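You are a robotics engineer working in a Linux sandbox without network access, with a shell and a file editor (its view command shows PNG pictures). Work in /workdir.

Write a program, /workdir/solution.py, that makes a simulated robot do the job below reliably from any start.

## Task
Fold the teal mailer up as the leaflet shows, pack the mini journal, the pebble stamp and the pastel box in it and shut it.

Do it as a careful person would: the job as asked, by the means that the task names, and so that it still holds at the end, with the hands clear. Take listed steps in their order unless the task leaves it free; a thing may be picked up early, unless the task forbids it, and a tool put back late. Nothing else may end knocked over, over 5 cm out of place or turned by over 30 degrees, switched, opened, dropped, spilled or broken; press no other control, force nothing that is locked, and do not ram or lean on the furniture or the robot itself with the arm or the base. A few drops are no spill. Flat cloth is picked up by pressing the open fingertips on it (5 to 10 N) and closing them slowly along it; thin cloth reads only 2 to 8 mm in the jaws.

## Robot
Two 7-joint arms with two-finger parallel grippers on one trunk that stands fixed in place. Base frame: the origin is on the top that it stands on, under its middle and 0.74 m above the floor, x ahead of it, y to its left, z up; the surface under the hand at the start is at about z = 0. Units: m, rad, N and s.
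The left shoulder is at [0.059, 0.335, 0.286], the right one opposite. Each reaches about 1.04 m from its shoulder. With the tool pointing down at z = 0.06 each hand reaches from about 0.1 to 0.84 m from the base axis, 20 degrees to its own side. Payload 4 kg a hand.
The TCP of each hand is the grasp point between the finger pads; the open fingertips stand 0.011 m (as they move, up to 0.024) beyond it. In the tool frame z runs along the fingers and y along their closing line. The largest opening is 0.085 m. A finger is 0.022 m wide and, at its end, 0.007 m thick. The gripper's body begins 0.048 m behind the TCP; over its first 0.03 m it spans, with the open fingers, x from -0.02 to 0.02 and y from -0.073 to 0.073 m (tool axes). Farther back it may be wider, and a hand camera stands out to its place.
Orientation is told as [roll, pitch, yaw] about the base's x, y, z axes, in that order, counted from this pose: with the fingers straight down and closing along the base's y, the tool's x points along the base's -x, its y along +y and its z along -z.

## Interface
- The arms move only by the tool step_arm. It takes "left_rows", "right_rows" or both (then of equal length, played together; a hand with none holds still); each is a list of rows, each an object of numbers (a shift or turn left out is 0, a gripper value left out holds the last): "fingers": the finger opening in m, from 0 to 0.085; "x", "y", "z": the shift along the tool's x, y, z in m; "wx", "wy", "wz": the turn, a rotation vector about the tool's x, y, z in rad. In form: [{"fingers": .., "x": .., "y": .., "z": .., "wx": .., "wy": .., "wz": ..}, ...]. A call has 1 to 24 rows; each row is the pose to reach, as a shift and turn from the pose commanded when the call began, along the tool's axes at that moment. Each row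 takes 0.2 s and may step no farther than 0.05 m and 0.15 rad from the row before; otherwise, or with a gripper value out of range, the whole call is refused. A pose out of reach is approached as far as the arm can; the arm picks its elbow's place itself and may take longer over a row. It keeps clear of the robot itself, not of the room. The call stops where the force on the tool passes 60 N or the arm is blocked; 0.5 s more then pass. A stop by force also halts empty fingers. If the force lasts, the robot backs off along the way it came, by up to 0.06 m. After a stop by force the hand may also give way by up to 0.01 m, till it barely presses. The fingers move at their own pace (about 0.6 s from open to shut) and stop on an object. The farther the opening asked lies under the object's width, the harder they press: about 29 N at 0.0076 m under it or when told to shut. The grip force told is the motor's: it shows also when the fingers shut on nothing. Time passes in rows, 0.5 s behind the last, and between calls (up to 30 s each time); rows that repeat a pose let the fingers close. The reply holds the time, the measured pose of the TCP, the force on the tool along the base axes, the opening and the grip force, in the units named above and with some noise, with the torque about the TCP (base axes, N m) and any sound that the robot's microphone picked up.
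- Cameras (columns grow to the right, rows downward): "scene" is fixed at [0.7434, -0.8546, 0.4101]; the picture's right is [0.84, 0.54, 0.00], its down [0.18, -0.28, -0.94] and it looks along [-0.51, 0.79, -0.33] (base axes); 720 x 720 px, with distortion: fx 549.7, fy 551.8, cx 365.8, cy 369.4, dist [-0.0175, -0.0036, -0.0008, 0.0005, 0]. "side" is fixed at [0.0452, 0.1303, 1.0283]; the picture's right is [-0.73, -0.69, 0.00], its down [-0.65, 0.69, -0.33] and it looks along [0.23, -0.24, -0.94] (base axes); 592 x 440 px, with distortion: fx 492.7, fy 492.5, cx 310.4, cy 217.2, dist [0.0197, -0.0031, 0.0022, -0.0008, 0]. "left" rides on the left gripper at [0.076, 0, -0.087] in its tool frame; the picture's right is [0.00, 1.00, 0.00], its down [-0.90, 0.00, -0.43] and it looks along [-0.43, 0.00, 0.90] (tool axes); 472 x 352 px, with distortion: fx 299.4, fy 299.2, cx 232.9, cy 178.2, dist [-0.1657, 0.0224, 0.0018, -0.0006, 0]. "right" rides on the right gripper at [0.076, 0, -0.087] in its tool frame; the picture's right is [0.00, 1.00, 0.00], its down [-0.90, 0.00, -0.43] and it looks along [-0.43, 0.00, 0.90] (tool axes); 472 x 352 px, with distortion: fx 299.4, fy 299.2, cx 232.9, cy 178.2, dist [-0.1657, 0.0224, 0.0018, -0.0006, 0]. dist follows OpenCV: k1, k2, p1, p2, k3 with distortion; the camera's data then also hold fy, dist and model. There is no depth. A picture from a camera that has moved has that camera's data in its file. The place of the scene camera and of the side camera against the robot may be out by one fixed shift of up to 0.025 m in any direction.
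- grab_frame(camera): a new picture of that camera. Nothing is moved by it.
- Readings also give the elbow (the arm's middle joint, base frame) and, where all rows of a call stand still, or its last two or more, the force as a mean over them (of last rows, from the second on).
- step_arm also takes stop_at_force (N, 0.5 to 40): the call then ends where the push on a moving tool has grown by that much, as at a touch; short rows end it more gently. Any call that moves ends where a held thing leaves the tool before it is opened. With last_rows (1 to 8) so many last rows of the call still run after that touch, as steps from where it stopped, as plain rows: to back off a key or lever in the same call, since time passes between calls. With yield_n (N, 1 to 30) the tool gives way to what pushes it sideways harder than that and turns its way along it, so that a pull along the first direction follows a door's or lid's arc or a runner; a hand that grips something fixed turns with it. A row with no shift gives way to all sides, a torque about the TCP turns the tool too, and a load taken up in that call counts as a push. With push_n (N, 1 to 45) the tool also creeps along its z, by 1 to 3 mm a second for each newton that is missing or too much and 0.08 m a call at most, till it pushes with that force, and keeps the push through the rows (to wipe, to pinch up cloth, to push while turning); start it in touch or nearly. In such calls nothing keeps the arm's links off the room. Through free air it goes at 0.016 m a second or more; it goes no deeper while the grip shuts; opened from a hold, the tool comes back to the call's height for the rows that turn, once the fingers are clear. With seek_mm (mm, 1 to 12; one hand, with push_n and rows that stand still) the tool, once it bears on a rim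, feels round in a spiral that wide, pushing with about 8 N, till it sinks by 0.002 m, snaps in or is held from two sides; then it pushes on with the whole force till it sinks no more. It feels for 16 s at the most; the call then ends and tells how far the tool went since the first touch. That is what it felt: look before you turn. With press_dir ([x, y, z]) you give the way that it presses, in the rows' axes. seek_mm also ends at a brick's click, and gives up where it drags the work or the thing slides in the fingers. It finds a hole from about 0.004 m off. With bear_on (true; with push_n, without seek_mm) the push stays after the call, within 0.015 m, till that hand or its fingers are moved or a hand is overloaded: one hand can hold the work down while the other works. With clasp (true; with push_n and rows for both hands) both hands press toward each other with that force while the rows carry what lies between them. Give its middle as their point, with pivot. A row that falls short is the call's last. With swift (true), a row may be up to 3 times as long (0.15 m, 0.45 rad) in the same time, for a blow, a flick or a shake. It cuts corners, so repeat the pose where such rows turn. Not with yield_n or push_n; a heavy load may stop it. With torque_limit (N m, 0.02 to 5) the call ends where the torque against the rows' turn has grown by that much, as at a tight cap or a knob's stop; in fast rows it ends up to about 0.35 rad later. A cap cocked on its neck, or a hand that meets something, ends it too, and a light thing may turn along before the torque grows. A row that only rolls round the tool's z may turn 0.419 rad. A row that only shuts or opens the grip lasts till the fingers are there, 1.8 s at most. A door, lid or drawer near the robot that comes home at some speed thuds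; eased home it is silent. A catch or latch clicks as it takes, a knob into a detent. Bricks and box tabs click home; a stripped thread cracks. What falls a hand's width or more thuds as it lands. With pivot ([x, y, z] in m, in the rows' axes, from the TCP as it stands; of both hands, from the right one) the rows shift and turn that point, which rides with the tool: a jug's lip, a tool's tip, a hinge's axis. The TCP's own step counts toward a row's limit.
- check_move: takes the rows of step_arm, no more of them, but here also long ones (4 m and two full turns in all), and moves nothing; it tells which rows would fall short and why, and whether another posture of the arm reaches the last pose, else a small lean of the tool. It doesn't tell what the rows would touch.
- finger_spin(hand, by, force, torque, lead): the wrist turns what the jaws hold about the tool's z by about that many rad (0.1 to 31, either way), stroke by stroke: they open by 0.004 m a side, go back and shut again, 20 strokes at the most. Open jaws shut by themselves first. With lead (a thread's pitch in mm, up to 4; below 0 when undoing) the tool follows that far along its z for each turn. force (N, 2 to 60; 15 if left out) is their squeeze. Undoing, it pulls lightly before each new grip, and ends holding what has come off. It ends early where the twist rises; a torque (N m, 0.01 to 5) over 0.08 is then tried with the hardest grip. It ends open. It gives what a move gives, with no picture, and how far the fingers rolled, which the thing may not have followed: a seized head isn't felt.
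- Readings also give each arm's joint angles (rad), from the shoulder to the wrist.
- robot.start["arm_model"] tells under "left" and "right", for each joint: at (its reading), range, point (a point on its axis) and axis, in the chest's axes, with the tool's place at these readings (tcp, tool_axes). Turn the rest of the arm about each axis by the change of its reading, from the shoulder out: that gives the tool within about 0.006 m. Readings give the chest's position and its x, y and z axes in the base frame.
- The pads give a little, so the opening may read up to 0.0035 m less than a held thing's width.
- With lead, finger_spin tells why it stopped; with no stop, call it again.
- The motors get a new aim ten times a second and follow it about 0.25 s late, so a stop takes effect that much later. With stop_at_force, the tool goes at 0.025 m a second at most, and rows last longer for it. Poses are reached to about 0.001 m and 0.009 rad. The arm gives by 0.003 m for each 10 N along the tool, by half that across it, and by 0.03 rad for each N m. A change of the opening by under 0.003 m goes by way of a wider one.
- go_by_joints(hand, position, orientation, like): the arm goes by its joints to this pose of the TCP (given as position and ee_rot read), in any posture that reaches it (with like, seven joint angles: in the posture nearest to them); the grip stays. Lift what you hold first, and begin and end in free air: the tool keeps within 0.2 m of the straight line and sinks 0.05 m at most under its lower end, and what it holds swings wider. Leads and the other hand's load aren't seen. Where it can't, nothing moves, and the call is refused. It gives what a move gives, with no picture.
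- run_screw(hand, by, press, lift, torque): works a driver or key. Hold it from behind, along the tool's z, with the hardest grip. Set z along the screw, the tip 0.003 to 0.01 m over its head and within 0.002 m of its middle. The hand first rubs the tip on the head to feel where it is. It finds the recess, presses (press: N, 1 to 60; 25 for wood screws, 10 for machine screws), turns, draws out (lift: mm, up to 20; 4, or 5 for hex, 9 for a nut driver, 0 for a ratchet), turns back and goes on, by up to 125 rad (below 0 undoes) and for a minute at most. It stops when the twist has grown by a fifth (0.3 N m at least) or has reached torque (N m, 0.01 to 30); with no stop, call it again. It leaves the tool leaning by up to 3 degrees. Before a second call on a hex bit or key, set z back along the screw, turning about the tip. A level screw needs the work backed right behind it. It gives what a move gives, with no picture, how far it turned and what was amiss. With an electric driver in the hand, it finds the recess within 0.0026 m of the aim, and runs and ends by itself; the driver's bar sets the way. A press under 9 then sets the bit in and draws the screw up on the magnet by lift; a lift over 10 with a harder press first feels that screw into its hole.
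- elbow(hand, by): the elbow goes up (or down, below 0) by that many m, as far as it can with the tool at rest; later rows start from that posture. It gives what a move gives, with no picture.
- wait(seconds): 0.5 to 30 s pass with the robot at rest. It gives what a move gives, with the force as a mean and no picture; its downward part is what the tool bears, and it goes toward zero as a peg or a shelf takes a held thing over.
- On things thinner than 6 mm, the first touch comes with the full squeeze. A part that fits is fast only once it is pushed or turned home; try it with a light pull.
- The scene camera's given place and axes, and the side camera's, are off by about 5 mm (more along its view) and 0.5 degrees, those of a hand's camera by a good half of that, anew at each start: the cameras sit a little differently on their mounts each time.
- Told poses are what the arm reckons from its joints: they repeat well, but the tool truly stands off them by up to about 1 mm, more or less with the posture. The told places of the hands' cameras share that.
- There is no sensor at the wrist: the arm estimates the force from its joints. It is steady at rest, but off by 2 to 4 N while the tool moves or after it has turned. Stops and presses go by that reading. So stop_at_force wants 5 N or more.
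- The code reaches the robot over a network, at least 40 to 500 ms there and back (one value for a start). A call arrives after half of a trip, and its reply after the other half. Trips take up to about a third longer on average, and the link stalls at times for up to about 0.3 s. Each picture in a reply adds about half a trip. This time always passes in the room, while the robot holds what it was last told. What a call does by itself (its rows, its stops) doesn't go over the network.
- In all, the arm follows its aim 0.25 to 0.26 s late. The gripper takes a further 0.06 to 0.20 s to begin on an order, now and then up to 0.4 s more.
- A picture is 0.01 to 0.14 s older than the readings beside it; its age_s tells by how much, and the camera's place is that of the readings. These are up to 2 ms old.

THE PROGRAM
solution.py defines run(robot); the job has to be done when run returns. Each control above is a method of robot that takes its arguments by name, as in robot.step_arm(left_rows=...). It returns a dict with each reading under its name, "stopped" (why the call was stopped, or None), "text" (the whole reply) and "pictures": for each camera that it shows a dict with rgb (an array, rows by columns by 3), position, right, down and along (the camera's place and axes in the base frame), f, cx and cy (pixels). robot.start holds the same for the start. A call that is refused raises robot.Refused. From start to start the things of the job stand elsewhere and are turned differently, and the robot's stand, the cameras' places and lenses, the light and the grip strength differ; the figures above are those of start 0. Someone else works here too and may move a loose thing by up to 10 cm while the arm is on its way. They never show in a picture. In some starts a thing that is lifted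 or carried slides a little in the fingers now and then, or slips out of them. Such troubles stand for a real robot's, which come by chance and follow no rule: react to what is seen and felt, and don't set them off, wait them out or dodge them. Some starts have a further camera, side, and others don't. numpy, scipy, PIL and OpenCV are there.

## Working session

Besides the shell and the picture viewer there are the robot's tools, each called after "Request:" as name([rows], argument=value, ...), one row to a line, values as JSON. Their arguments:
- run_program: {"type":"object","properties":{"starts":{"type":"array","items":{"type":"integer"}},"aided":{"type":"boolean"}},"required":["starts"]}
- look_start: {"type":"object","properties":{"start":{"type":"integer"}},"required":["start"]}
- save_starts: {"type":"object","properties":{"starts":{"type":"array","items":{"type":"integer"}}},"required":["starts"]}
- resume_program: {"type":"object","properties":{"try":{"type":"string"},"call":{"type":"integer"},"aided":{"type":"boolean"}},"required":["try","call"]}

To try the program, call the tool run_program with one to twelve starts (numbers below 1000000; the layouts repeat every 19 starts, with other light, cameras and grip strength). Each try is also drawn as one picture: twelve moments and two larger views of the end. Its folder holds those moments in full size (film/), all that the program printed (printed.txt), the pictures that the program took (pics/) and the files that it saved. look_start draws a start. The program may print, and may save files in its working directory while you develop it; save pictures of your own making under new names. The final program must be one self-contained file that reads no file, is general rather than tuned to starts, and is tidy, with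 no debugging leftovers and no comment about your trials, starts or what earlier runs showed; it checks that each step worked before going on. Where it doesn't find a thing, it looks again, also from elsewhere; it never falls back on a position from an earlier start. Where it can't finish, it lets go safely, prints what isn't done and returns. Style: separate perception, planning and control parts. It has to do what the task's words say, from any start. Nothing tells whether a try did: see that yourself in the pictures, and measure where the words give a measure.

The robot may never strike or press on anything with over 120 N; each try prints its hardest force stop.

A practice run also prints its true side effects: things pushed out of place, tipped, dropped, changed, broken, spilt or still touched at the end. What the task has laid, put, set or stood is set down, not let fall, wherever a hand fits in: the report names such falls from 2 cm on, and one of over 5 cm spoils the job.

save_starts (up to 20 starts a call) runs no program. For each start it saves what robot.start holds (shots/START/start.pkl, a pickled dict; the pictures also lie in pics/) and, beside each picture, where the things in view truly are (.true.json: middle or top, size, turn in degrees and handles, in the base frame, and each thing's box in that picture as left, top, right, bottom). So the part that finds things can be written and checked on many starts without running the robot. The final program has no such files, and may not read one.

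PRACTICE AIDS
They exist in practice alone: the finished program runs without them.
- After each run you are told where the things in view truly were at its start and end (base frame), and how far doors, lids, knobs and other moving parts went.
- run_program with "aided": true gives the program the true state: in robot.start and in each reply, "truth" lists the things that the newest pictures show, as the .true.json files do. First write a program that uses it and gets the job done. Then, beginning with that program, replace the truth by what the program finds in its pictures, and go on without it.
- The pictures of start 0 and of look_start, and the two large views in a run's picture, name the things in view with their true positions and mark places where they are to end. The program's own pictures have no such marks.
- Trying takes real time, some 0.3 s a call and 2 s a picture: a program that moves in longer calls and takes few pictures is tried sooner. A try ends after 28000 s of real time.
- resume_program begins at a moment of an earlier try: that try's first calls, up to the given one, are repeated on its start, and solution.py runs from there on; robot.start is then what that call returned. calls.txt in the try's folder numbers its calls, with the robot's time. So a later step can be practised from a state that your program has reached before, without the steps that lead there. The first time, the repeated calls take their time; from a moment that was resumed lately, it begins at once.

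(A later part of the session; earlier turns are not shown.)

```bash
cd /workdir && cat src/g_hands.py src/h_eyes.py src/i_job.py
```

```text
# ======================================================================
# Control: moving the two hands past each other
# ======================================================================

class Hands:
    """Brings the hands to the beginnings of their strokes without touching anything."""

    def __init__(self, rig, planner, world):
        self.rig, self.planner, self.world = rig, planner, world
        self.holding = None

    def hold(self, move):
        self.holding = replace(move, keys=[k.placed(self.world.mailer.place) for k in move.keys])
        self.rig.play(move.hand, self.holding.keys)

    def let_go(self):
        if self.holding:
            move, self.holding = self.holding, None
            self.rig.play(move.hand, [replace(move.keys[1], pace=SLOW * MM, dwell=0.4), move.keys[0]])

    def back_off(self):
        """Let go of whatever the hands touch and lift them clear, the holding hand last."""
        for hand in sorted(HANDS, key=lambda hand: bool(self.holding and self.holding.hand == hand)):
            with contextlib.suppress(Setback):
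                if self.holding and self.holding.hand == hand:
                    self.let_go()
                tcp, tool = self.rig.pose(hand)
                if norm(self.world.mailer.points() - tcp).min() < 0.06 or tcp[2] < 0.1:
                    if self.rig.opening(hand) > self.rig.aim[hand].opening + 0.002:
                        self.rig.open(hand, min(self.rig.opening(hand) + 0.012, WIDE_OPEN * MM))
                    self.rig.shift(hand, 0.05 * (Z - tool[:, 2]))

    def parking_postures(self, hand):
        """Postures in which an arm is drawn in and high above the table."""
        arm = self.rig.arms[hand]
        outward = np.sign(arm.shoulder[1])
        ways = np.array([heading(outward * angle) for angle in (0, 35, 70, -30, 105, -60)])
        joints, balls, room = arm.postures(arm.shoulder * [1, 1, 0] + 0.35 * ways + 0.36 * Z,
                                           np.array([upright(way) for way in ways]), np.zeros(1))
        return joints[np.minimum(room + 0.02, self.planner.clearance(hand, balls)) > AMPLE]

    def park(self, hand, away_from, wanted=0.06):
        """Take an arm out of the way of the other one, whose coming postures are given as balls."""
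        def gaps(postures):
            return np.minimum(gap_between_arms(self.rig.arms[hand].balls(postures), away_from).min(1), wanted)

        now, postures = self.rig.joints(hand), self.parking_postures(hand)
        if gaps(now[None])[0] < wanted:
            for joints in postures[np.argsort(0.002 * norm(postures - now) - gaps(postures))][:3]:
                with contextlib.suppress(Setback):
                    return self.bring({hand: joints})
            raise Setback(f"no way to park the {hand} hand")

    def bring(self, goals):
        """Move hands to postures, one after the other, parking one where it is in the way."""
        legs = list(goals.items())
        orders = [legs, legs[::-1]][:len(legs)]
        for postures in itertools.zip_longest(*(self.parking_postures(other(hand)) for hand in goals)):
            for hand, joints in zip(goals, postures):
                if joints is not None:
                    orders.append([(other(hand), joints)] + sorted(legs, key=lambda leg: leg[0] != hand))
        card, now = self.world.mailer.points(), {hand: self.rig.joints(hand) for hand in HANDS}
        least_gap = min(AMPLE, self.planner.gap(goals)) if len(goals) == 2 else AMPLE
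        for order in orders:
            at, moves = dict(now), []
            for hand, goal in order:
                if self.planner.gap(at | {hand: goal}) < least_gap:
                    break
                route = self.planner.route(hand, at[hand], goal, at[other(hand)], card)
                if route is None:
                    break
                at[hand] = goal
                moves += [(hand, joints) for joints in route]
            else:
                for hand, joints in moves:
                    if self.holding and self.holding.hand == hand:
                        self.let_go()
                        return self.bring(goals)
                    if self.rig.arms[hand].forward(joints)[0][2] < 0.2:
                        self.rig.open(hand, 0.0)
                    self.rig.swing(hand, joints)
                return
        raise Setback("no free way for the hands")



# ======================================================================
# Control: looking
# ======================================================================

SURVEY_HEIGHT = 0.36
NEARBY = (0.13, 0.13, 0.7)


@dataclass
class World:
    """What is known: the mailer as last seen, the angles that the finished steps leave, and the room."""
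    mailer: Mailer = None
    room: Room = None
    expected: dict = field(default_factory=dict)


class Eyes:
    """Takes pictures, from other places where that is needed, and keeps the world up to date."""

    def __init__(self, rig, planner, hands, world):
        self.rig, self.planner, self.hands, self.world = rig, planner, hands, world
        self.fixed = [camera for camera in rig.robot.start["pictures"] if camera not in HANDS]
        self.mounts = {camera: np.zeros(6) for camera in (*self.fixed, *HANDS)}

    def look(self, *cameras):
        shape = np.vstack([arm.outward_shape(self.rig.joints(hand), self.rig.opening(hand))
                           for hand, arm in self.rig.arms.items()])
        return [View(camera, self.rig.picture(camera), self.mounts[camera], shape) for camera in cameras or self.mounts]

    def look_at(self, point, distance, earlier=(), hands=HANDS):
        """A hand's view of a point, steep and unlike the earlier views; none if no hand gets there."""
        options = []
        for hand in hands:
            postures, slants = self.planner.viewpoints(hand, point, distance, self.world.mailer.points())
            for joints, slant in zip(postures, slants):
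                across = self.rig.arms[hand].forward(joints)[1][:, 1]
                novelty = min([norm(across - view.axes[0]) for view in earlier if view.camera == hand], default=1)
                cost = slant / 15 + norm((joints - self.rig.joints(hand)) * JOINT_WEIGHTS) - 3 * novelty
                options.append((cost, hand, joints))
        for _, hand, joints in sorted(options, key=lambda option: option[0])[:4]:
            with contextlib.suppress(Setback):
                self.hands.park(other(hand), self.rig.arms[hand].balls(joints)[None], 0.12)
                self.hands.bring({hand: joints})
                self.rig.open(hand, WIDE_OPEN * MM)
                return self.look(hand)
        return []

    def survey(self):
        """Find the flat mailer, calibrate the cameras on it and map the table."""
        views = self.look()
        for hand in HANDS:
            with contextlib.suppress(Setback):
                self.rig.shift(hand, max(0.0, SURVEY_HEIGHT - self.rig.pose(hand)[0][2]) * Z)
        views += self.look(*HANDS)
        self.calibrate(views)
        self.map_room(views, find_board(views, self.world.mailer.middle(), 0.65))
        for _ in range(3):
            close = self.look(*self.fixed)
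            for hand, distance in itertools.product(HANDS, (0.48, 0.32, 0.45, 0.32)):
                close += self.look_at(self.world.mailer.middle(), distance, close, [hand])
            close += self.look(*self.fixed)
            views += close
            if self.calibrate(close):
                break
        else:
            raise GiveUp("the flat mailer wasn't found")
        self.map_room(views, self.world.room.board)
        around = []
        for bearing in (90, 145, 215, 270):
            around += self.look_at(self.world.mailer.middle() + 0.38 * self.world.room.axes @ heading(bearing), 0.5)
        board = find_board(around[:2] + self.look(*self.fixed), self.world.mailer.middle(), 0.65)
        self.map_room(views + around, board)

    def calibrate(self, views):
        """Fit the flat mailer and the camera mounts together. Tells whether all views agree with the result."""
        for mount in self.mounts.values():
            mount[:] = 0
        mailer = Mailer(np.array([0.35, 0.0, 0.0]), {}).searched(views, (0.45, 0.7, np.pi))
        self.world.mailer = mailer = mailer.fitted(views, {}, self.mounts).fitted(views, {}, self.mounts)
        card, something_else = np.transpose([mailer.coverage([view]) for view in views])
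        return card.sum() > 0.2 and np.all(something_else < 0.05 * card + 0.001)

    def map_room(self, views, board):
        self.world.room = self.planner.room = Room(views, self.world.mailer, board)

    def refit(self, views, folds, changed=()):
        """Fit the mailer anew, searching nearby if it has been moved. Tells whether it is seen well."""
        guess = replace(self.world.mailer, folds=self.world.mailer.folds | folds)
        expected = self.world.expected | folds
        for search in (False, True):
            mailer = guess.searched(views, NEARBY) if search else guess
            if changed or search:
                mailer = mailer.fitted(views, expected)
            for crease in changed:
                mailer = mailer.with_best_angle(views, crease)
            mailer = mailer.fitted(views, expected | {crease: mailer.folds[crease] for crease in changed})
            if mailer.shows_in(views):
                self.world.mailer = mailer
                return True
        return False

    def track(self, folds=None, changed=()):
        """Measure the mailer, at need from elsewhere. Tells whether the hands stayed where they were."""
        views = self.look()
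        for attempt in range(4):
            if self.refit(views, folds or {}, changed if attempt < 2 else list(self.world.expected) + list(changed)):
                return attempt == 0
            self.hands.let_go()
            views = views[-5:] + self.look_at(self.world.mailer.middle(), 0.42, views) + self.look(*self.fixed)
        raise Setback("the mailer doesn't show as it should")

    def shows_fold(self, step):
        """Whether the crease that a step works on stands where the step should leave it."""
        crease, angle = next(iter(step.leaves.items()))
        self.track(step.leaves, [crease])
        if self.world.mailer.folds[crease] < angle - step.shortfall:
            views = []
            for _ in range(2):
                views += self.look_at(self.world.mailer.middle(), 0.4, views)
            self.refit(views + self.look(*self.fixed), step.leaves, list(step.leaves))
        return self.world.mailer.folds[crease] >= angle - step.shortfall

    def find(self, thing, centres, radius):
        """The place of a thing, looked for round each of the centres in turn."""
        for centre in centres:
            views = self.look_at(centre * [1, 1, 0], 0.4)
            place = find_thing(thing, views + self.look(*self.fixed), centre, radius, self.level_at)
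            if place is not None:
                return place
        raise Setback(f"the {thing.name} doesn't show")

    def level_at(self, place):
        inside = np.all(np.abs(self.world.mailer.relative(place)[:2]) < np.array([HALF_DEPTH, SIDE_CREASE]) * MM)
        return CARD * MM if inside else self.world.room.level_at(place)


# ======================================================================
# Control: the job
# ======================================================================

WORKABLE = 0.008
ATTEMPTS = 5
MOVED = 0.02


class Job:
    def __init__(self, robot):
        self.rig, self.world = Rig(robot), World()
        self.planner = Planner(self.rig.arms, None)
        self.hands = Hands(self.rig, self.planner, self.world)
        self.eyes = Eyes(self.rig, self.planner, self.hands, self.world)
        self.last_seen = {}

    def persist(self, action, *arguments):
        for attempt in range(ATTEMPTS):
            try:
                return action(*arguments)
            except Setback as setback:
                print(f"Attempt {attempt + 1} failed: {setback}")
                self.rig.carrying = False
                self.hands.back_off()
        raise GiveUp("too many failed attempts")

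    def rate(self, step):
        """The margin and the moves of a step where the mailer lies."""
        return self.planner.rate(step, self.world.expected, self.world.mailer.place[None], exact=True)[0]

    def placed(self, keys):
        return [k.placed(self.world.mailer.place) for k in keys]

    def look_before_touching(self, planned):
        """Measure the mailer once more; the plan is void if it is no longer where it was."""
        stayed = self.eyes.track()
        if not stayed or norm((self.world.mailer.place - planned) * [1, 1, 0.15]) > MOVED:
            raise Setback("the mailer isn't where it was")

    def slide_for(self, steps):
        """Slide the mailer to where the coming steps can be made."""
        folds, place = self.world.expected, self.world.mailer.place
        goals = self.planner.good_places(steps, folds, place) if handles(folds) else []
        plan = next(filter(None, (self.planner.slide(folds, place, goal) for goal in goals[:3] + goals[3::4])), None)
        if plan is None:
            return
        move, path, balls = plan
        drag = [replace(move.keys[-1], dwell=0).placed(at) for at in path]
        self.hands.park(other(move.hand), balls)
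        self.hands.bring({move.hand: move.joints})
        self.look_before_touching(place)
        self.rig.play(move.hand, self.placed(move.keys))
        for first in range(1, len(path), 6):
            self.rig.play(move.hand, drag[first:first + 6])
            self.world.mailer.place = path[first:first + 6][-1]
            if norm(self.rig.give(move.hand)) > 0.01:
                break
        self.rig.play(move.hand, self.placed([replace(move.keys[-2], dwell=0.6), move.keys[1], move.keys[0]]))
        self.eyes.track()

    def fold(self, steps):
        """Make the first of the steps and check it."""
        step = steps[0]
        margin, holder, worker = self.rate(step)
        if margin < WORKABLE:
            self.slide_for(steps)
            margin, holder, worker = self.rate(step)
        if margin < -0.004:
            raise Setback(f"no room to {step.name}")
        planned = self.world.mailer.place
        self.hands.bring({holder.hand: holder.joints, worker.hand: worker.joints})
        self.look_before_touching(planned)
        self.hands.hold(holder)
        self.eyes.refit(self.eyes.look(), {})
        self.rig.heard = ""
        self.rig.play(worker.hand, self.placed(worker.keys))
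        self.hands.let_go()
        if not self.eyes.shows_fold(step):
            raise Setback(f"couldn't {step.name}")
        self.world.expected |= step.leaves

    def fold_up(self):
        steps = folding_steps()
        if self.rate(steps[0])[0] < min(WORKABLE, self.rate(steps[1])[0]):
            steps[:2] = steps[1::-1]
        for number in range(len(steps)):
            self.persist(self.fold, steps[number:])

    def plan_packing(self, thing, side, grips):
        """The first of the grips from which the thing can be carried into the mailer, with the keys for that."""
        mailer = self.world.mailer
        goal = np.append(to_world(mailer.place, np.array([[PACKING_X, side * SET_DOWN_Y, 0]]) * MM)[0, :2], mailer.place[2])
        for hand, tilt, place, joints in grips:
            if self.rate(packing_step(thing, side, hand, tilt))[0] > 0:
                carry = self.planner.carry(hand, thing, tilt, place, goal, mailer.points())
                keys = (carry or []) + self.placed(put_in(thing, side, tilt))
                margin, balls = self.planner.rehearse(Move(hand, keys, joints))
                if carry and margin > 0:
                    return (hand, tilt, place, joints), carry, balls
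        return None

    def pack(self, thing, side):
        """Put a thing on its side of the mailer's floor and check that it lies there."""
        room, middle = self.world.room, self.world.mailer.middle()
        centres = [at for at in (self.last_seen.get(thing), room.board) if at is not None]
        centres += [middle + 0.3 * room.axes @ heading(bearing) for bearing in (90, 180, 270)]
        place = self.last_seen[thing] = self.eyes.find(thing, centres, 0.27)
        if lies_packed(thing, self.world.mailer.relative(place)):
            return
        grips = self.planner.grips(thing, place)
        plan = self.plan_packing(thing, side, grips)
        if grips and not plan:
            self.slide_for([packing_step(thing, side, *grips[0][:2]), shutting_step()])
            plan = self.plan_packing(thing, side, grips)
        if not plan:
            raise Setback(f"no way to bring the {thing.name} into the mailer")
        (hand, tilt, planned, joints), _, balls = plan
        self.hands.park(other(hand), balls)
        self.hands.bring({hand: joints})
        self.rig.open(hand, WIDE_OPEN * MM)

        views = self.eyes.look()
        self.eyes.refit(views, {})
        place = find_thing(thing, [view for view in views if view.camera == hand], planned, 0.03, self.eyes.level_at)
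        if place is None:
            raise Setback(f"the {thing.name} isn't where it was")
        place[2] = planned[2] + wrap(2 * (place[2] - planned[2]) + np.pi) / 2
        plan = self.plan_packing(thing, side, [(hand, tilt, place, joints)])
        if not plan:
            raise Setback(f"no way to bring the {thing.name} into the mailer")
        self.rig.play(hand, [k.placed(place) for k in pick_up(thing, tilt, self.eyes.level_at(place) / MM)])
        self.carry(hand, thing, plan[1])
        self.eyes.refit(self.eyes.look(), {})
        self.rig.play(hand, self.placed(put_in(thing, side, tilt)))
        self.eyes.track()
        place = self.eyes.find(thing, [self.world.mailer.place] * 2, 0.12)
        if not lies_packed(thing, self.world.mailer.relative(place)):
            raise Setback(f"the {thing.name} doesn't lie well in the mailer")

    def carry(self, hand, thing, keys):
        """Follow keys with a thing in the hand, minding that it stays there."""
        try:
            self.rig.carrying = True
            for part in (keys[:1], keys[1:], []):
                if abs(self.rig.opening(hand) / MM - thing.width) > 6:
                    raise Setback(f"the {thing.name} isn't in the hand")
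                self.rig.play(hand, part)
        finally:
            self.rig.carrying = False
            self.last_seen[thing] = self.rig.pose(hand)[0]

    def pack_all(self):
        for thing, side in zip(CONTENTS, (1, -1, 0)):
            self.persist(self.pack, thing, side)

    def shut(self):
        self.persist(self.fold, [shutting_step()])


def run(robot):
    job = Job(robot)
    parts = [("find the mailer", job.eyes.survey), ("fold it up", job.fold_up), ("pack it", job.pack_all),
             ("shut it", job.shut)]
    try:
        while parts:
            parts[0][1]()
            del parts[0]
        print("The mailer is folded, packed and shut.")
    except (GiveUp, Setback, robot.Refused) as trouble:
        print(f"Stopped ({trouble}). Not done: {', '.join(name for name, _ in parts)}.")
    if job.world.room:
        job.hands.back_off()
```

```bash
cd /workdir && cat dev/dbg.py dev/rec.py dev/mk dev/lg dev/ed.py dev/off.py
```

```text
# ---- dev only
import builtins, os, time, pickle, traceback
_log = open('log.txt', 'w'); T0 = time.time()
def print(*a, **k): builtins.print(*a, file=_log, flush=True)
np.set_printoptions(suppress=True, precision=3, linewidth=200)
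def start_no():
    m = re.search(r'start(\d+)', os.getcwd()); return int(m.group(1)) if m else -1
def short(n): return {'lid':'lid','tuck flap':'tuck','front wall':'front','back wall':'back'}.get(n) or ''.join(w[0] for w in n.split())
def extra(text): return [l[:170] for l in text.split('\n') if not l.startswith(('left_', 'right_', 'chest', 'time')) and 'allow' not in l and 'stops so far' not in l and l.strip()]
class Truth:
    def __init__(s, rig):
        s.rig = rig; s.folds = {}; s.place = None; s.things = {}; s.old = {}; s.n = 0; s.oldp = np.zeros(3); s.tilt = 0; s.take(rig.robot.start)
    def take(s, r):
        t = r.get('truth')
        if not t: return
        T = {x['name']: x for x in (t['things'] if isinstance(t, dict) else t)}; s.things.update(T)
        for k, x in T.items():
            if 'now' in x and k.startswith('teal mailer '): s.folds[k[12:]] = x['now']
        if 'teal mailer' not in T: return
        m = T['teal mailer']; s.tilt = m.get('tilt'); A = []; Bp = []
        for k, q in {'front wall': .0565, 'back wall': -.0565, 'right outer wall': .0982j, 'left outer wall': -.0982j}.items():
            x = T.get('teal mailer ' + k)
            if x: A.append(q); Bp.append(complex(*x['pivot'][:2]))
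        if m['size'][2] < .005: A.append(0); Bp.append(complex(*m['centre'][:2]))
        if len(A) < 2: return
        A = np.array(A); Bp = np.array(Bp); th = np.angle(((Bp - Bp.mean()) * (A - A.mean()).conj()).sum()); c = Bp.mean() - A.mean() * np.exp(1j * th)
        s.place = np.array([c.real, c.imag, th])
    def look(s, cams=('side', 'scene'), tag=''):
        for c in cams:
            try: r = s.rig.robot.grab_frame(camera=c)
            except s.rig.robot.Refused: continue
            s.take(r); p = r['pictures'][c]
            d = np.append(s.place[:2], .06) - p['position']; z = d @ p['along']; u = (p['cx'] + p['f'] * (d @ p['right']) / z, p['cy'] + p['f'] * (d @ p['down']) / z); w = int(p['f'] * .46 / z)
            im = cv2.resize(cv2.getRectSubPix(np.ascontiguousarray(p['rgb']), (w, w), tuple(map(float, u))), (360, 360), interpolation=cv2.INTER_CUBIC)
            cv2.imwrite('%s%03d_%s.jpg' % (c[:2], s.n, tag), im[:, :, ::-1])
        s.n += 1
    def points(s): return to_world(s.place, card_points(s.folds))
    def news(s):
        ch = {k: v for k, v in s.folds.items() if abs(v - s.old.get(k, 0)) > 1.4}; s.old.update(ch); out = ' '.join('%s=%.0f' % (short(k), v) for k, v in ch.items())
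        if np.abs((s.place - s.oldp) * [1, 1, .1]).max() > .0015: s.oldp = s.place; out += ' BOX %.0f %.0f %.1f' % (*s.place[:2] * 1000, np.degrees(s.place[2]))
        return out + (' tilt%s' % s.tilt if s.tilt else '')
class Counter:
    def __init__(s, robot): s.r = robot; s.n = 0; s.start = dict(robot.start); s.start.setdefault('pictures', {}); s.start.setdefault('arm_model', ARM_MODEL); s.Refused = robot.Refused
    def __getattr__(s, k):
        def f(**a):
            out = getattr(s.r, k)(**a); s.n += 1; return out
        return f
def status(rig, T, hand, tag):
    R = frame_of(T.place)[1]
    print(' %-5s' % tag, 'n%d t%.0f' % (rig.robot.n, rig.reading['time']), 'give', (R.T @ rig.give(hand) * 1000).round().astype(int), 'F', (R.T @ rig.reading[hand + '_force']).round().astype(int), 'w%.0f' % (rig.opening(hand) * 1000), T.news(), *extra(rig.heard.replace('time:', '\ntime:'))); rig.heard = ''
def marked(rig, T, hand, keys):
    part = []
    for k in keys:
        part.append(k)
        if k.mark or k is keys[-1]:
            rig.play(hand, part); part = []; T.look(tag=k.mark or 'end'); status(rig, T, hand, k.mark or 'end')
class FakeRoom:
    def __init__(s, place): s.o, s.R = frame_of(place)
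    def clearance(s, b):
        q = (b - s.o) @ s.R; d = np.maximum(np.abs(q - [-.49, 0, 0]) - [.08, .23, .26], 0)
        return np.minimum(norm(d), q[..., 0] + .6).astype(np.float32)
ARM_MODEL = {'left': {'at': [-0.09407, 0.5962, -0.7456, 1.44443, 0.41068, 1.25856, 2.45446], 'range': [[-3.05433, 3.05433], [-2.19911, 2.19911], [-3.05433, 3.05433], [0.03491, 2.53073], [-3.05433, 3.05433], [-2.04204, 2.04204], [-3.05433, 3.05433]], 'point': [[0.06, 0.33, -0.1283], [0.0595, 0.3354, 0.0], [0.1765, 0.3528, 0.1741], [0.291, 0.3589, 0.3506], [0.4409, 0.2274, 0.2895], [0.5185, 0.163, 0.2572], [0.5186, 0.1625, 0.0897]], 'axis': [[0.0, 0.0, -1.0], [-0.094, 0.9956, 0.0], [0.559, 0.0528, 0.8275], [0.4899, 0.7842, -0.3809], [0.7341, -0.6067, -0.305], [0.6369, 0.7709, -0.0007], [0.0014, -0.002, -1.0]], 'slides': [False, False, False, False, False, False, False], 'tcp': [0.5188, 0.1623, -0.0523], 'tool_axes': [[-1.0, 0.0033, -0.0014], [0.0033, 1.0, -0.002], [0.0014, -0.002, -1.0]]}, 'right': {'at': [-0.22148, 0.30229, -0.80983, 1.59418, 0.22305, 1.33989, 2.52514], 'range': [[-3.05433, 3.05433], [-2.19911, 2.19911], [-3.05433, 3.05433], [0.03491, 2.53073], [-3.05433, 3.05433], [-2.04204, 2.04204], [-3.05433, 3.05433]], 'point': [[0.06, -0.33, -0.1283], [0.0588, -0.3352, 0.0], [0.1185, -0.3552, 0.2009], [0.1763, -0.3637, 0.4031], [0.3385, -0.2411, 0.357], [0.4225, -0.1812, 0.3329], [0.4226, -0.1809, 0.1655]], 'axis': [[0.0, 0.0, 1.0], [0.2196, 0.9756, 0.0], [-0.2904, 0.0654, -0.9547], [-0.523, 0.8246, 0.2156], [-0.7943, -0.5633, 0.2276], [-0.5784, 0.8157, 0.0002], [-0.0009, -0.0009, 1.0]], 'slides': [False, False, False, False, False, False, False], 'tcp': [0.4227, -0.1808, 0.0234], 'tool_axes': [[-1.0, -0.0003, -0.0009], [-0.0003, 1.0, 0.0009], [0.0009, 0.0009, -1.0]]}}

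# ---- dev only: record, compare with the truth
RESCUE = True
class Rec:
    f = None; k = 0; tag = 'survey'; batch = 0
    @classmethod
    def new(c, tag):
        if c.f: c.f.close()
        c.tag = tag; c.f = open('rec%02d.pkl' % c.k, 'wb'); c.k += 1
def perr(a, b): d = a - b; return np.r_[(frame_of(b)[1].T @ (d * [1, 1, 0]))[:2] * 1000, np.degrees(wrap(d[2]))].round(1)
class Rig(Rig):
    def __init__(s, robot):
        super().__init__(Counter(robot)); s.T = Truth(s); s.aided = bool(robot.start.get('truth')); Rec.new('survey'); pickle.dump({k: s.robot.start[k] for k in ('arm_model', 'chest position')}, Rec.f)
    def picture(s, camera):
        r = s.robot.grab_frame(camera=camera); s.T.take(r); p = r['pictures'][camera]; w = s.job.world
        pickle.dump(dict(tag=Rec.tag, batch=Rec.batch, call=s.robot.n, camera=camera, pic={k: v for k, v in p.items() if k != 'rgb'}, jpg=cv2.imencode('.jpg', np.ascontiguousarray(p['rgb']), [cv2.IMWRITE_JPEG_QUALITY, 88, cv2.IMWRITE_JPEG_SAMPLING_FACTOR, cv2.IMWRITE_JPEG_SAMPLING_FACTOR_444])[1],
            q={h: s.joints(h) for h in HANDS}, w={h: s.opening(h) for h in HANDS}, place=s.T.place, folds=dict(s.T.folds), expected=dict(w.expected), belief=w.mailer and (w.mailer.place, w.mailer.folds), mount=s.job.eyes.mounts[camera].copy(), things={k: v for k, v in s.T.things.items() if not k.startswith('teal')}), Rec.f); Rec.f.flush()
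        return p
    def play(s, hand, keys, **o):
        part = []; out = False
        for i, k in enumerate(keys):
            part.append(replace(k, mark=None))
            if k.mark in MARKS or i == len(keys) - 1:
                n = len(s.heard)
                try: out = super().play(hand, part, **o)
                finally:
                    ex = extra(s.heard[n:].replace('time:', '\ntime:')); part = []
                    if k.mark in MARKS or ex:
                        R = frame_of(s.job.world.mailer.place)[1] if s.job.world.mailer else np.eye(3)
                        print('   .%s' % k.mark, 'give', (R.T @ s.give(hand) * 1000).round().astype(int), 'w%.0f' % (s.opening(hand) * 1000), *ex)
                if k.mark in ('low', 'open', 'push') and s.aided: s.job.eyes.look('scene', hand); print('    ', s.job.items())
        return out
MARKS = ('in', 'lift', 'shut', 'press', 'low', 'open', 'push', 'pinch')
class Eyes(Eyes):
    def look(s, *c): Rec.batch += 1; return super().look(*c)
    def compare(s, tag):
        T = s.rig.T; m = s.world.mailer
        if not s.rig.aided: return print('  ', tag, 'd%.1f' % (m.doubt * 1000), 'at %.0f %.0f %.1f' % (*m.place[:2] * 1000, np.degrees(m.place[2])))
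        e = perr(m.place, T.place)
        print('  ', tag, e, 'd%.1f' % (m.doubt * 1000), *['%s:%.0f/%.0f' % (short(k), m.folds[k], v) for k, v in T.folds.items() if abs(m.folds.get(k, 0) - v) > 10], '|', T.news())
        if RESCUE and (norm(e[:2]) > 3.5 or abs(e[2]) > 2): print('   RESCUE'); s.world.mailer = Mailer(m.place + wrap(T.place - m.place), dict(T.folds), m.doubt)
    def refit(s, views, folds, changed=()):
        ok = super().refit(views, folds, changed); c = s.world.mailer.coverage(views); s.compare('fit%s %.2f' % ('' if ok else ' BAD', c[1] / (c[0] + 1e-9))); return ok or (RESCUE and s.rig.aided)
    def calibrate(s, views):
        ok = super().calibrate(views); print('calibrate', ok, len(views), s.rig.aided and perr(s.world.mailer.place, s.rig.T.place), {k[:2]: (v * 1000).round(1) for k, v in s.mounts.items()}); return ok
    def shows_fold(s, step):
        ok = super().shows_fold(step); c, a = next(iter(step.leaves.items())); T = s.rig.T
        print('   VERDICT', ok, '%.0f' % s.world.mailer.folds[c], 'true', T.folds.get(c))
        if s.rig.aided and ok != (T.folds.get(c, 0) >= a - step.shortfall):
            print('   MISMATCH')
            if RESCUE: s.world.mailer.folds = dict(T.folds); return not ok
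        return ok
_find_thing = find_thing
def find_thing(thing, views, *a):
    p = _find_thing(thing, views, *a); x = JOB.rig.T.things.get(thing.name if thing is not BOARD else 'narrow walnut board'); e = p
    if x and p is not None: e = perr(p, np.array([*x['centre'][:2], np.radians(x['yaw'])])); e[2] = (e[2] + 90) % 180 - 90
    print('   find', thing.name, [v.camera for v in views], '%.2f' % find_thing.score, e); return p
class Job(Job):
    def __init__(s, robot):
        global JOB
        JOB = s; robot = Counter(robot); robot.start['pictures'] = robot.start['pictures'] if 'scene' in robot.start['pictures'] else {'scene': 0}; super().__init__(robot); s.rig.job = s
    def head(s, tag): Rec.new(tag); print('## %s  call %d t%.0f real %.0f' % (tag, s.rig.robot.n, s.rig.reading['time'], time.time() - T0))
    def items(s):
        T = s.rig.T; out = []
        for t in CONTENTS:
            x = T.things.get(t.name)
            if x: e = perr(np.array([*x['centre'][:2], np.radians(x['yaw'])]), T.place); out.append('%s %.0f %.0f z%.0f yaw%.0f tilt%s' % (t.name[:3], e[0], e[1], x['foot_top_z'][0] * 1000, e[2] % 180 - 90, x.get('tilt')))
        return '; '.join(out)
    def fold(s, steps):
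        s.head(steps[0].name); super().fold(steps)
    def rate(s, step): m = super().rate(step); print('   margin %.0f' % (m[0] * 1000), m[2] and m[2].hand); return m
    def slide_for(s, steps):
        p = s.world.mailer.place; print('   SLIDE from', p); super().slide_for(steps); print('   SLID to', s.world.mailer.place, 't%.0f' % s.rig.reading['time'])
    def pack(s, thing, side):
        s.head('pack ' + thing.name)
        try: super().pack(thing, side)
        finally: print('    ', s.items())
_run = run
def run(robot):
    try: _run(robot); JOB.head('end'); JOB.eyes.look('scene'); JOB.rig.aided and print(JOB.rig.T.news(), JOB.items())
    except Exception: print(traceback.format_exc()[-900:])
#!/bin/bash
cd /workdir; cat src/[a-z]_*.py dev/dbg.py "$@" > solution.py; python3 -c "import ast;ast.parse(open('solution.py').read())"
#!/bin/bash
cd /workdir; date +%T; for d in $(ls -d runs/* | tail -${1:-1}); do echo "== $d"; cat $d/log.txt | tr -s ' '; done
def sub(f,a,b):
    f=f if '/' in f else 'src/'+f; s=open('/workdir/'+f).read(); assert a in s,(f,a); open('/workdir/'+f,'w').write(s.replace(a,b))
def cut(f,a,z,b):
    f=f if '/' in f else 'src/'+f; s=open('/workdir/'+f).read(); i=s.index(a); j=s.index(z,i) if z else len(s); open('/workdir/'+f,'w').write(s[:i]+b+s[j:])
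"""offline helpers"""
import pickle,glob,time,sys
for f in sorted(glob.glob('/workdir/src/[a-z]_*.py')): exec(compile(open(f).read(),f,'exec'))
np.set_printoptions(suppress=True,precision=3,linewidth=200)
LAY=[(.308,-.208,-23),(.144,-.129,-7),(.239,-.412,-137),(.339,.327,2),(.208,-.259,-125),(.287,-.229,-1),(.212,-.277,-117),(.256,-.434,-117),(.388,-.19,25),(.238,.247,19),(.246,-.412,-146),(.381,.294,-26),(.383,.375,-29),(.272,-.194,-27),(.456,.138,-41),(.383,.242,-28),(.269,-.389,-121),(.345,-.194,-5),(.254,-.146,29)]
LAY=[np.array([x,y,np.radians(t)]) for x,y,t in LAY]
def load(s): return pickle.load(open(f'/workdir/shots/{s}/start.pkl','rb'))
S0=load(0); ARMS={h:Arm(S0['arm_model'][h],np.array(S0['chest position'])) for h in HANDS}
class FakeRoom:
    def __init__(s,place): s.o,s.R=frame_of(place)
    def clearance(s,b):
        q=(b-s.o)@s.R; d=np.maximum(np.abs(q-[-.49,0,0])-[.08,.23,.26],0)
        return np.minimum(norm(d),q[...,0]+.6).astype(np.float32)
exec(open('/workdir/dev/fake.py').read())
import json
def truth(n):
    T={}
    for f in glob.glob(f'/workdir/shots/{n}/pics/*.true.json'):
        j=json.load(open(f)); T.update({x['name']:x for x in (j['things'] if isinstance(j,dict) else j)})
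    return T
class TrueRoom:
    def __init__(s,n):
        T=truth(n); s.o,s.R=frame_of(LAY[n]); st=T['pebble stamp']
        s.board=np.array([*st['centre'][:2],np.radians(st['yaw']+5)]); s.board[:2]=to_world(s.board,np.array([[0,.01,0]]))[0,:2]
        s.leaf=np.array([*T['leaflet']['centre'][:2],np.radians(T['leaflet']['yaw'])]) if 'leaflet' in T else np.r_[to_world(LAY[n],np.array([[-.48,0,0]]))[0,:2],LAY[n][2]+np.pi/2]
    def clearance(s,b):
        def box(pl,h): o,R=frame_of(pl); return norm(np.maximum(np.abs((b-o)@R)-h,0))
        return np.min([box(s.board,[.05,.15,.025]),box(s.leaf,[.21,.09,.1]),box(s.leaf,[.21,.03,.265]),((b-s.o)@s.R)[...,0]+.62],0).astype(np.float32)
    def bears(s,p): q=(p-s.o)@s.R; return (q[...,0]<.15)&(q[...,0]>-.6)&(q[...,1]<.6)
def start_views(n,cams=('scene','side','left','right')):
    st=load(n); arms={h:Arm(st['arm_model'][h],np.array(st['chest position'])) for h in HANDS}
    shape=np.vstack([arms[h].outward_shape(np.array(st[h+'_joint angles']),st[h+'_gripper_width']) for h in HANDS])
    mounts={c:np.zeros(6) for c in cams}
    return [View(c,st['pictures'][c],mounts[c],shape) for c in cams],mounts
def overlay(v,m,size=440,crop=True):
    im=v.rgb.copy(); im[v.card==0]=im[v.card==0]*.6+[100,0,100]; im=np.uint8(np.clip(im,0,255)); rims=card_rims(m.place,m.folds); px=v.project(rims[0])
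    H,W=im.shape[:2]; lo=np.clip(px.min(0)-20,0,[W-50,H-50]); hi=np.clip(px.max(0)+20,50,[W,H])
    if not crop or v.camera in HANDS: lo=np.zeros(2); hi=np.array([W,H])
    k=size/(hi-lo).max(); im=cv2.warpAffine(im,np.c_[np.eye(2)*k,-lo*k],(size,size*3//4 if v.camera in HANDS and 0 else size),flags=cv2.INTER_CUBIC)
    seen,off,_=outline_misfit(v,rims,.004)
    for i,p in enumerate((px-lo)*k):
        if np.abs(p).max()<2000: cv2.circle(im,tuple(int(x) for x in p*4),4 if i in seen else 1,(255,0,0) if i in seen else (255,255,255),-1,cv2.LINE_AA,2)
    return im[...,::-1]
def sheet(ims,cols,out='/workdir/tmp/m.png'):
    ims=list(ims); ims+=[ims[0]*0]*(-len(ims)%cols); cv2.imwrite(out,np.vstack([np.hstack(ims[i:i+cols]) for i in range(0,len(ims),cols)]))
def true_place(T):
    A=[];B=[]
    for k,q in {'front wall':.0565,'back wall':-.0565,'right outer wall':.0982j,'left outer wall':-.0982j}.items():
        x=T.get('teal mailer '+k)
        if x: A.append(q); B.append(complex(*x['pivot'][:2]))
    if len(A)<2: return min(LAY,key=lambda p:norm(p[:2]-T["teal mailer"]["centre"][:2]))
    A=np.array(A);B=np.array(B); th=np.angle(((B-B.mean())*(A-A.mean()).conj()).sum()); c=B.mean()-A.mean()*np.exp(1j*th); return np.array([c.real,c.imag,th])
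def perr(a,b): d=a-b; return np.r_[(frame_of(b)[1].T@(d*[1,1,0]))[:2]*1000,np.degrees(wrap(d[2]))].round(1)
def tplace(x): return np.array([*x['centre'][:2],np.radians(x['yaw'])])
def terr(a,b): e=perr(a,b); e[2]=(e[2]+90)%180-90; return e
def room_picture(R,V,T):
    im=np.nan_to_num(np.nanmedian([v.colours_at(MAP_CELLS,np.nan) for v in V],0)); c=MAP_CELLS@R.axes
    im[R.heights>0]=im[R.heights>0]*.5+[120,0,0]; b=R.bears(MAP_CELLS); im[b^ndimage.binary_erosion(b)]=[0,255,0]; im[np.abs(c[...,0]-R.wall)<.006]=[0,0,255]
    if R.board is not None: b=R.over_board(MAP_CELLS); im[b^ndimage.binary_erosion(b)]=[255,255,255]
    if 'leaflet' in T: b=within(tplace(T['leaflet']),MAP_CELLS,Thing('',420,193,1,())); im[b^ndimage.binary_erosion(b)]=[255,255,0]
    return cv2.resize(np.uint8(im)[::-1,::-1,::-1],None,fx=1.6,fy=1.6)
import warnings; warnings.filterwarnings('ignore','All-NaN')
```

```bash
cd /workdir && dev/mk dev/rec.py && wc -l solution.py
```

```text
2081 solution.py
```

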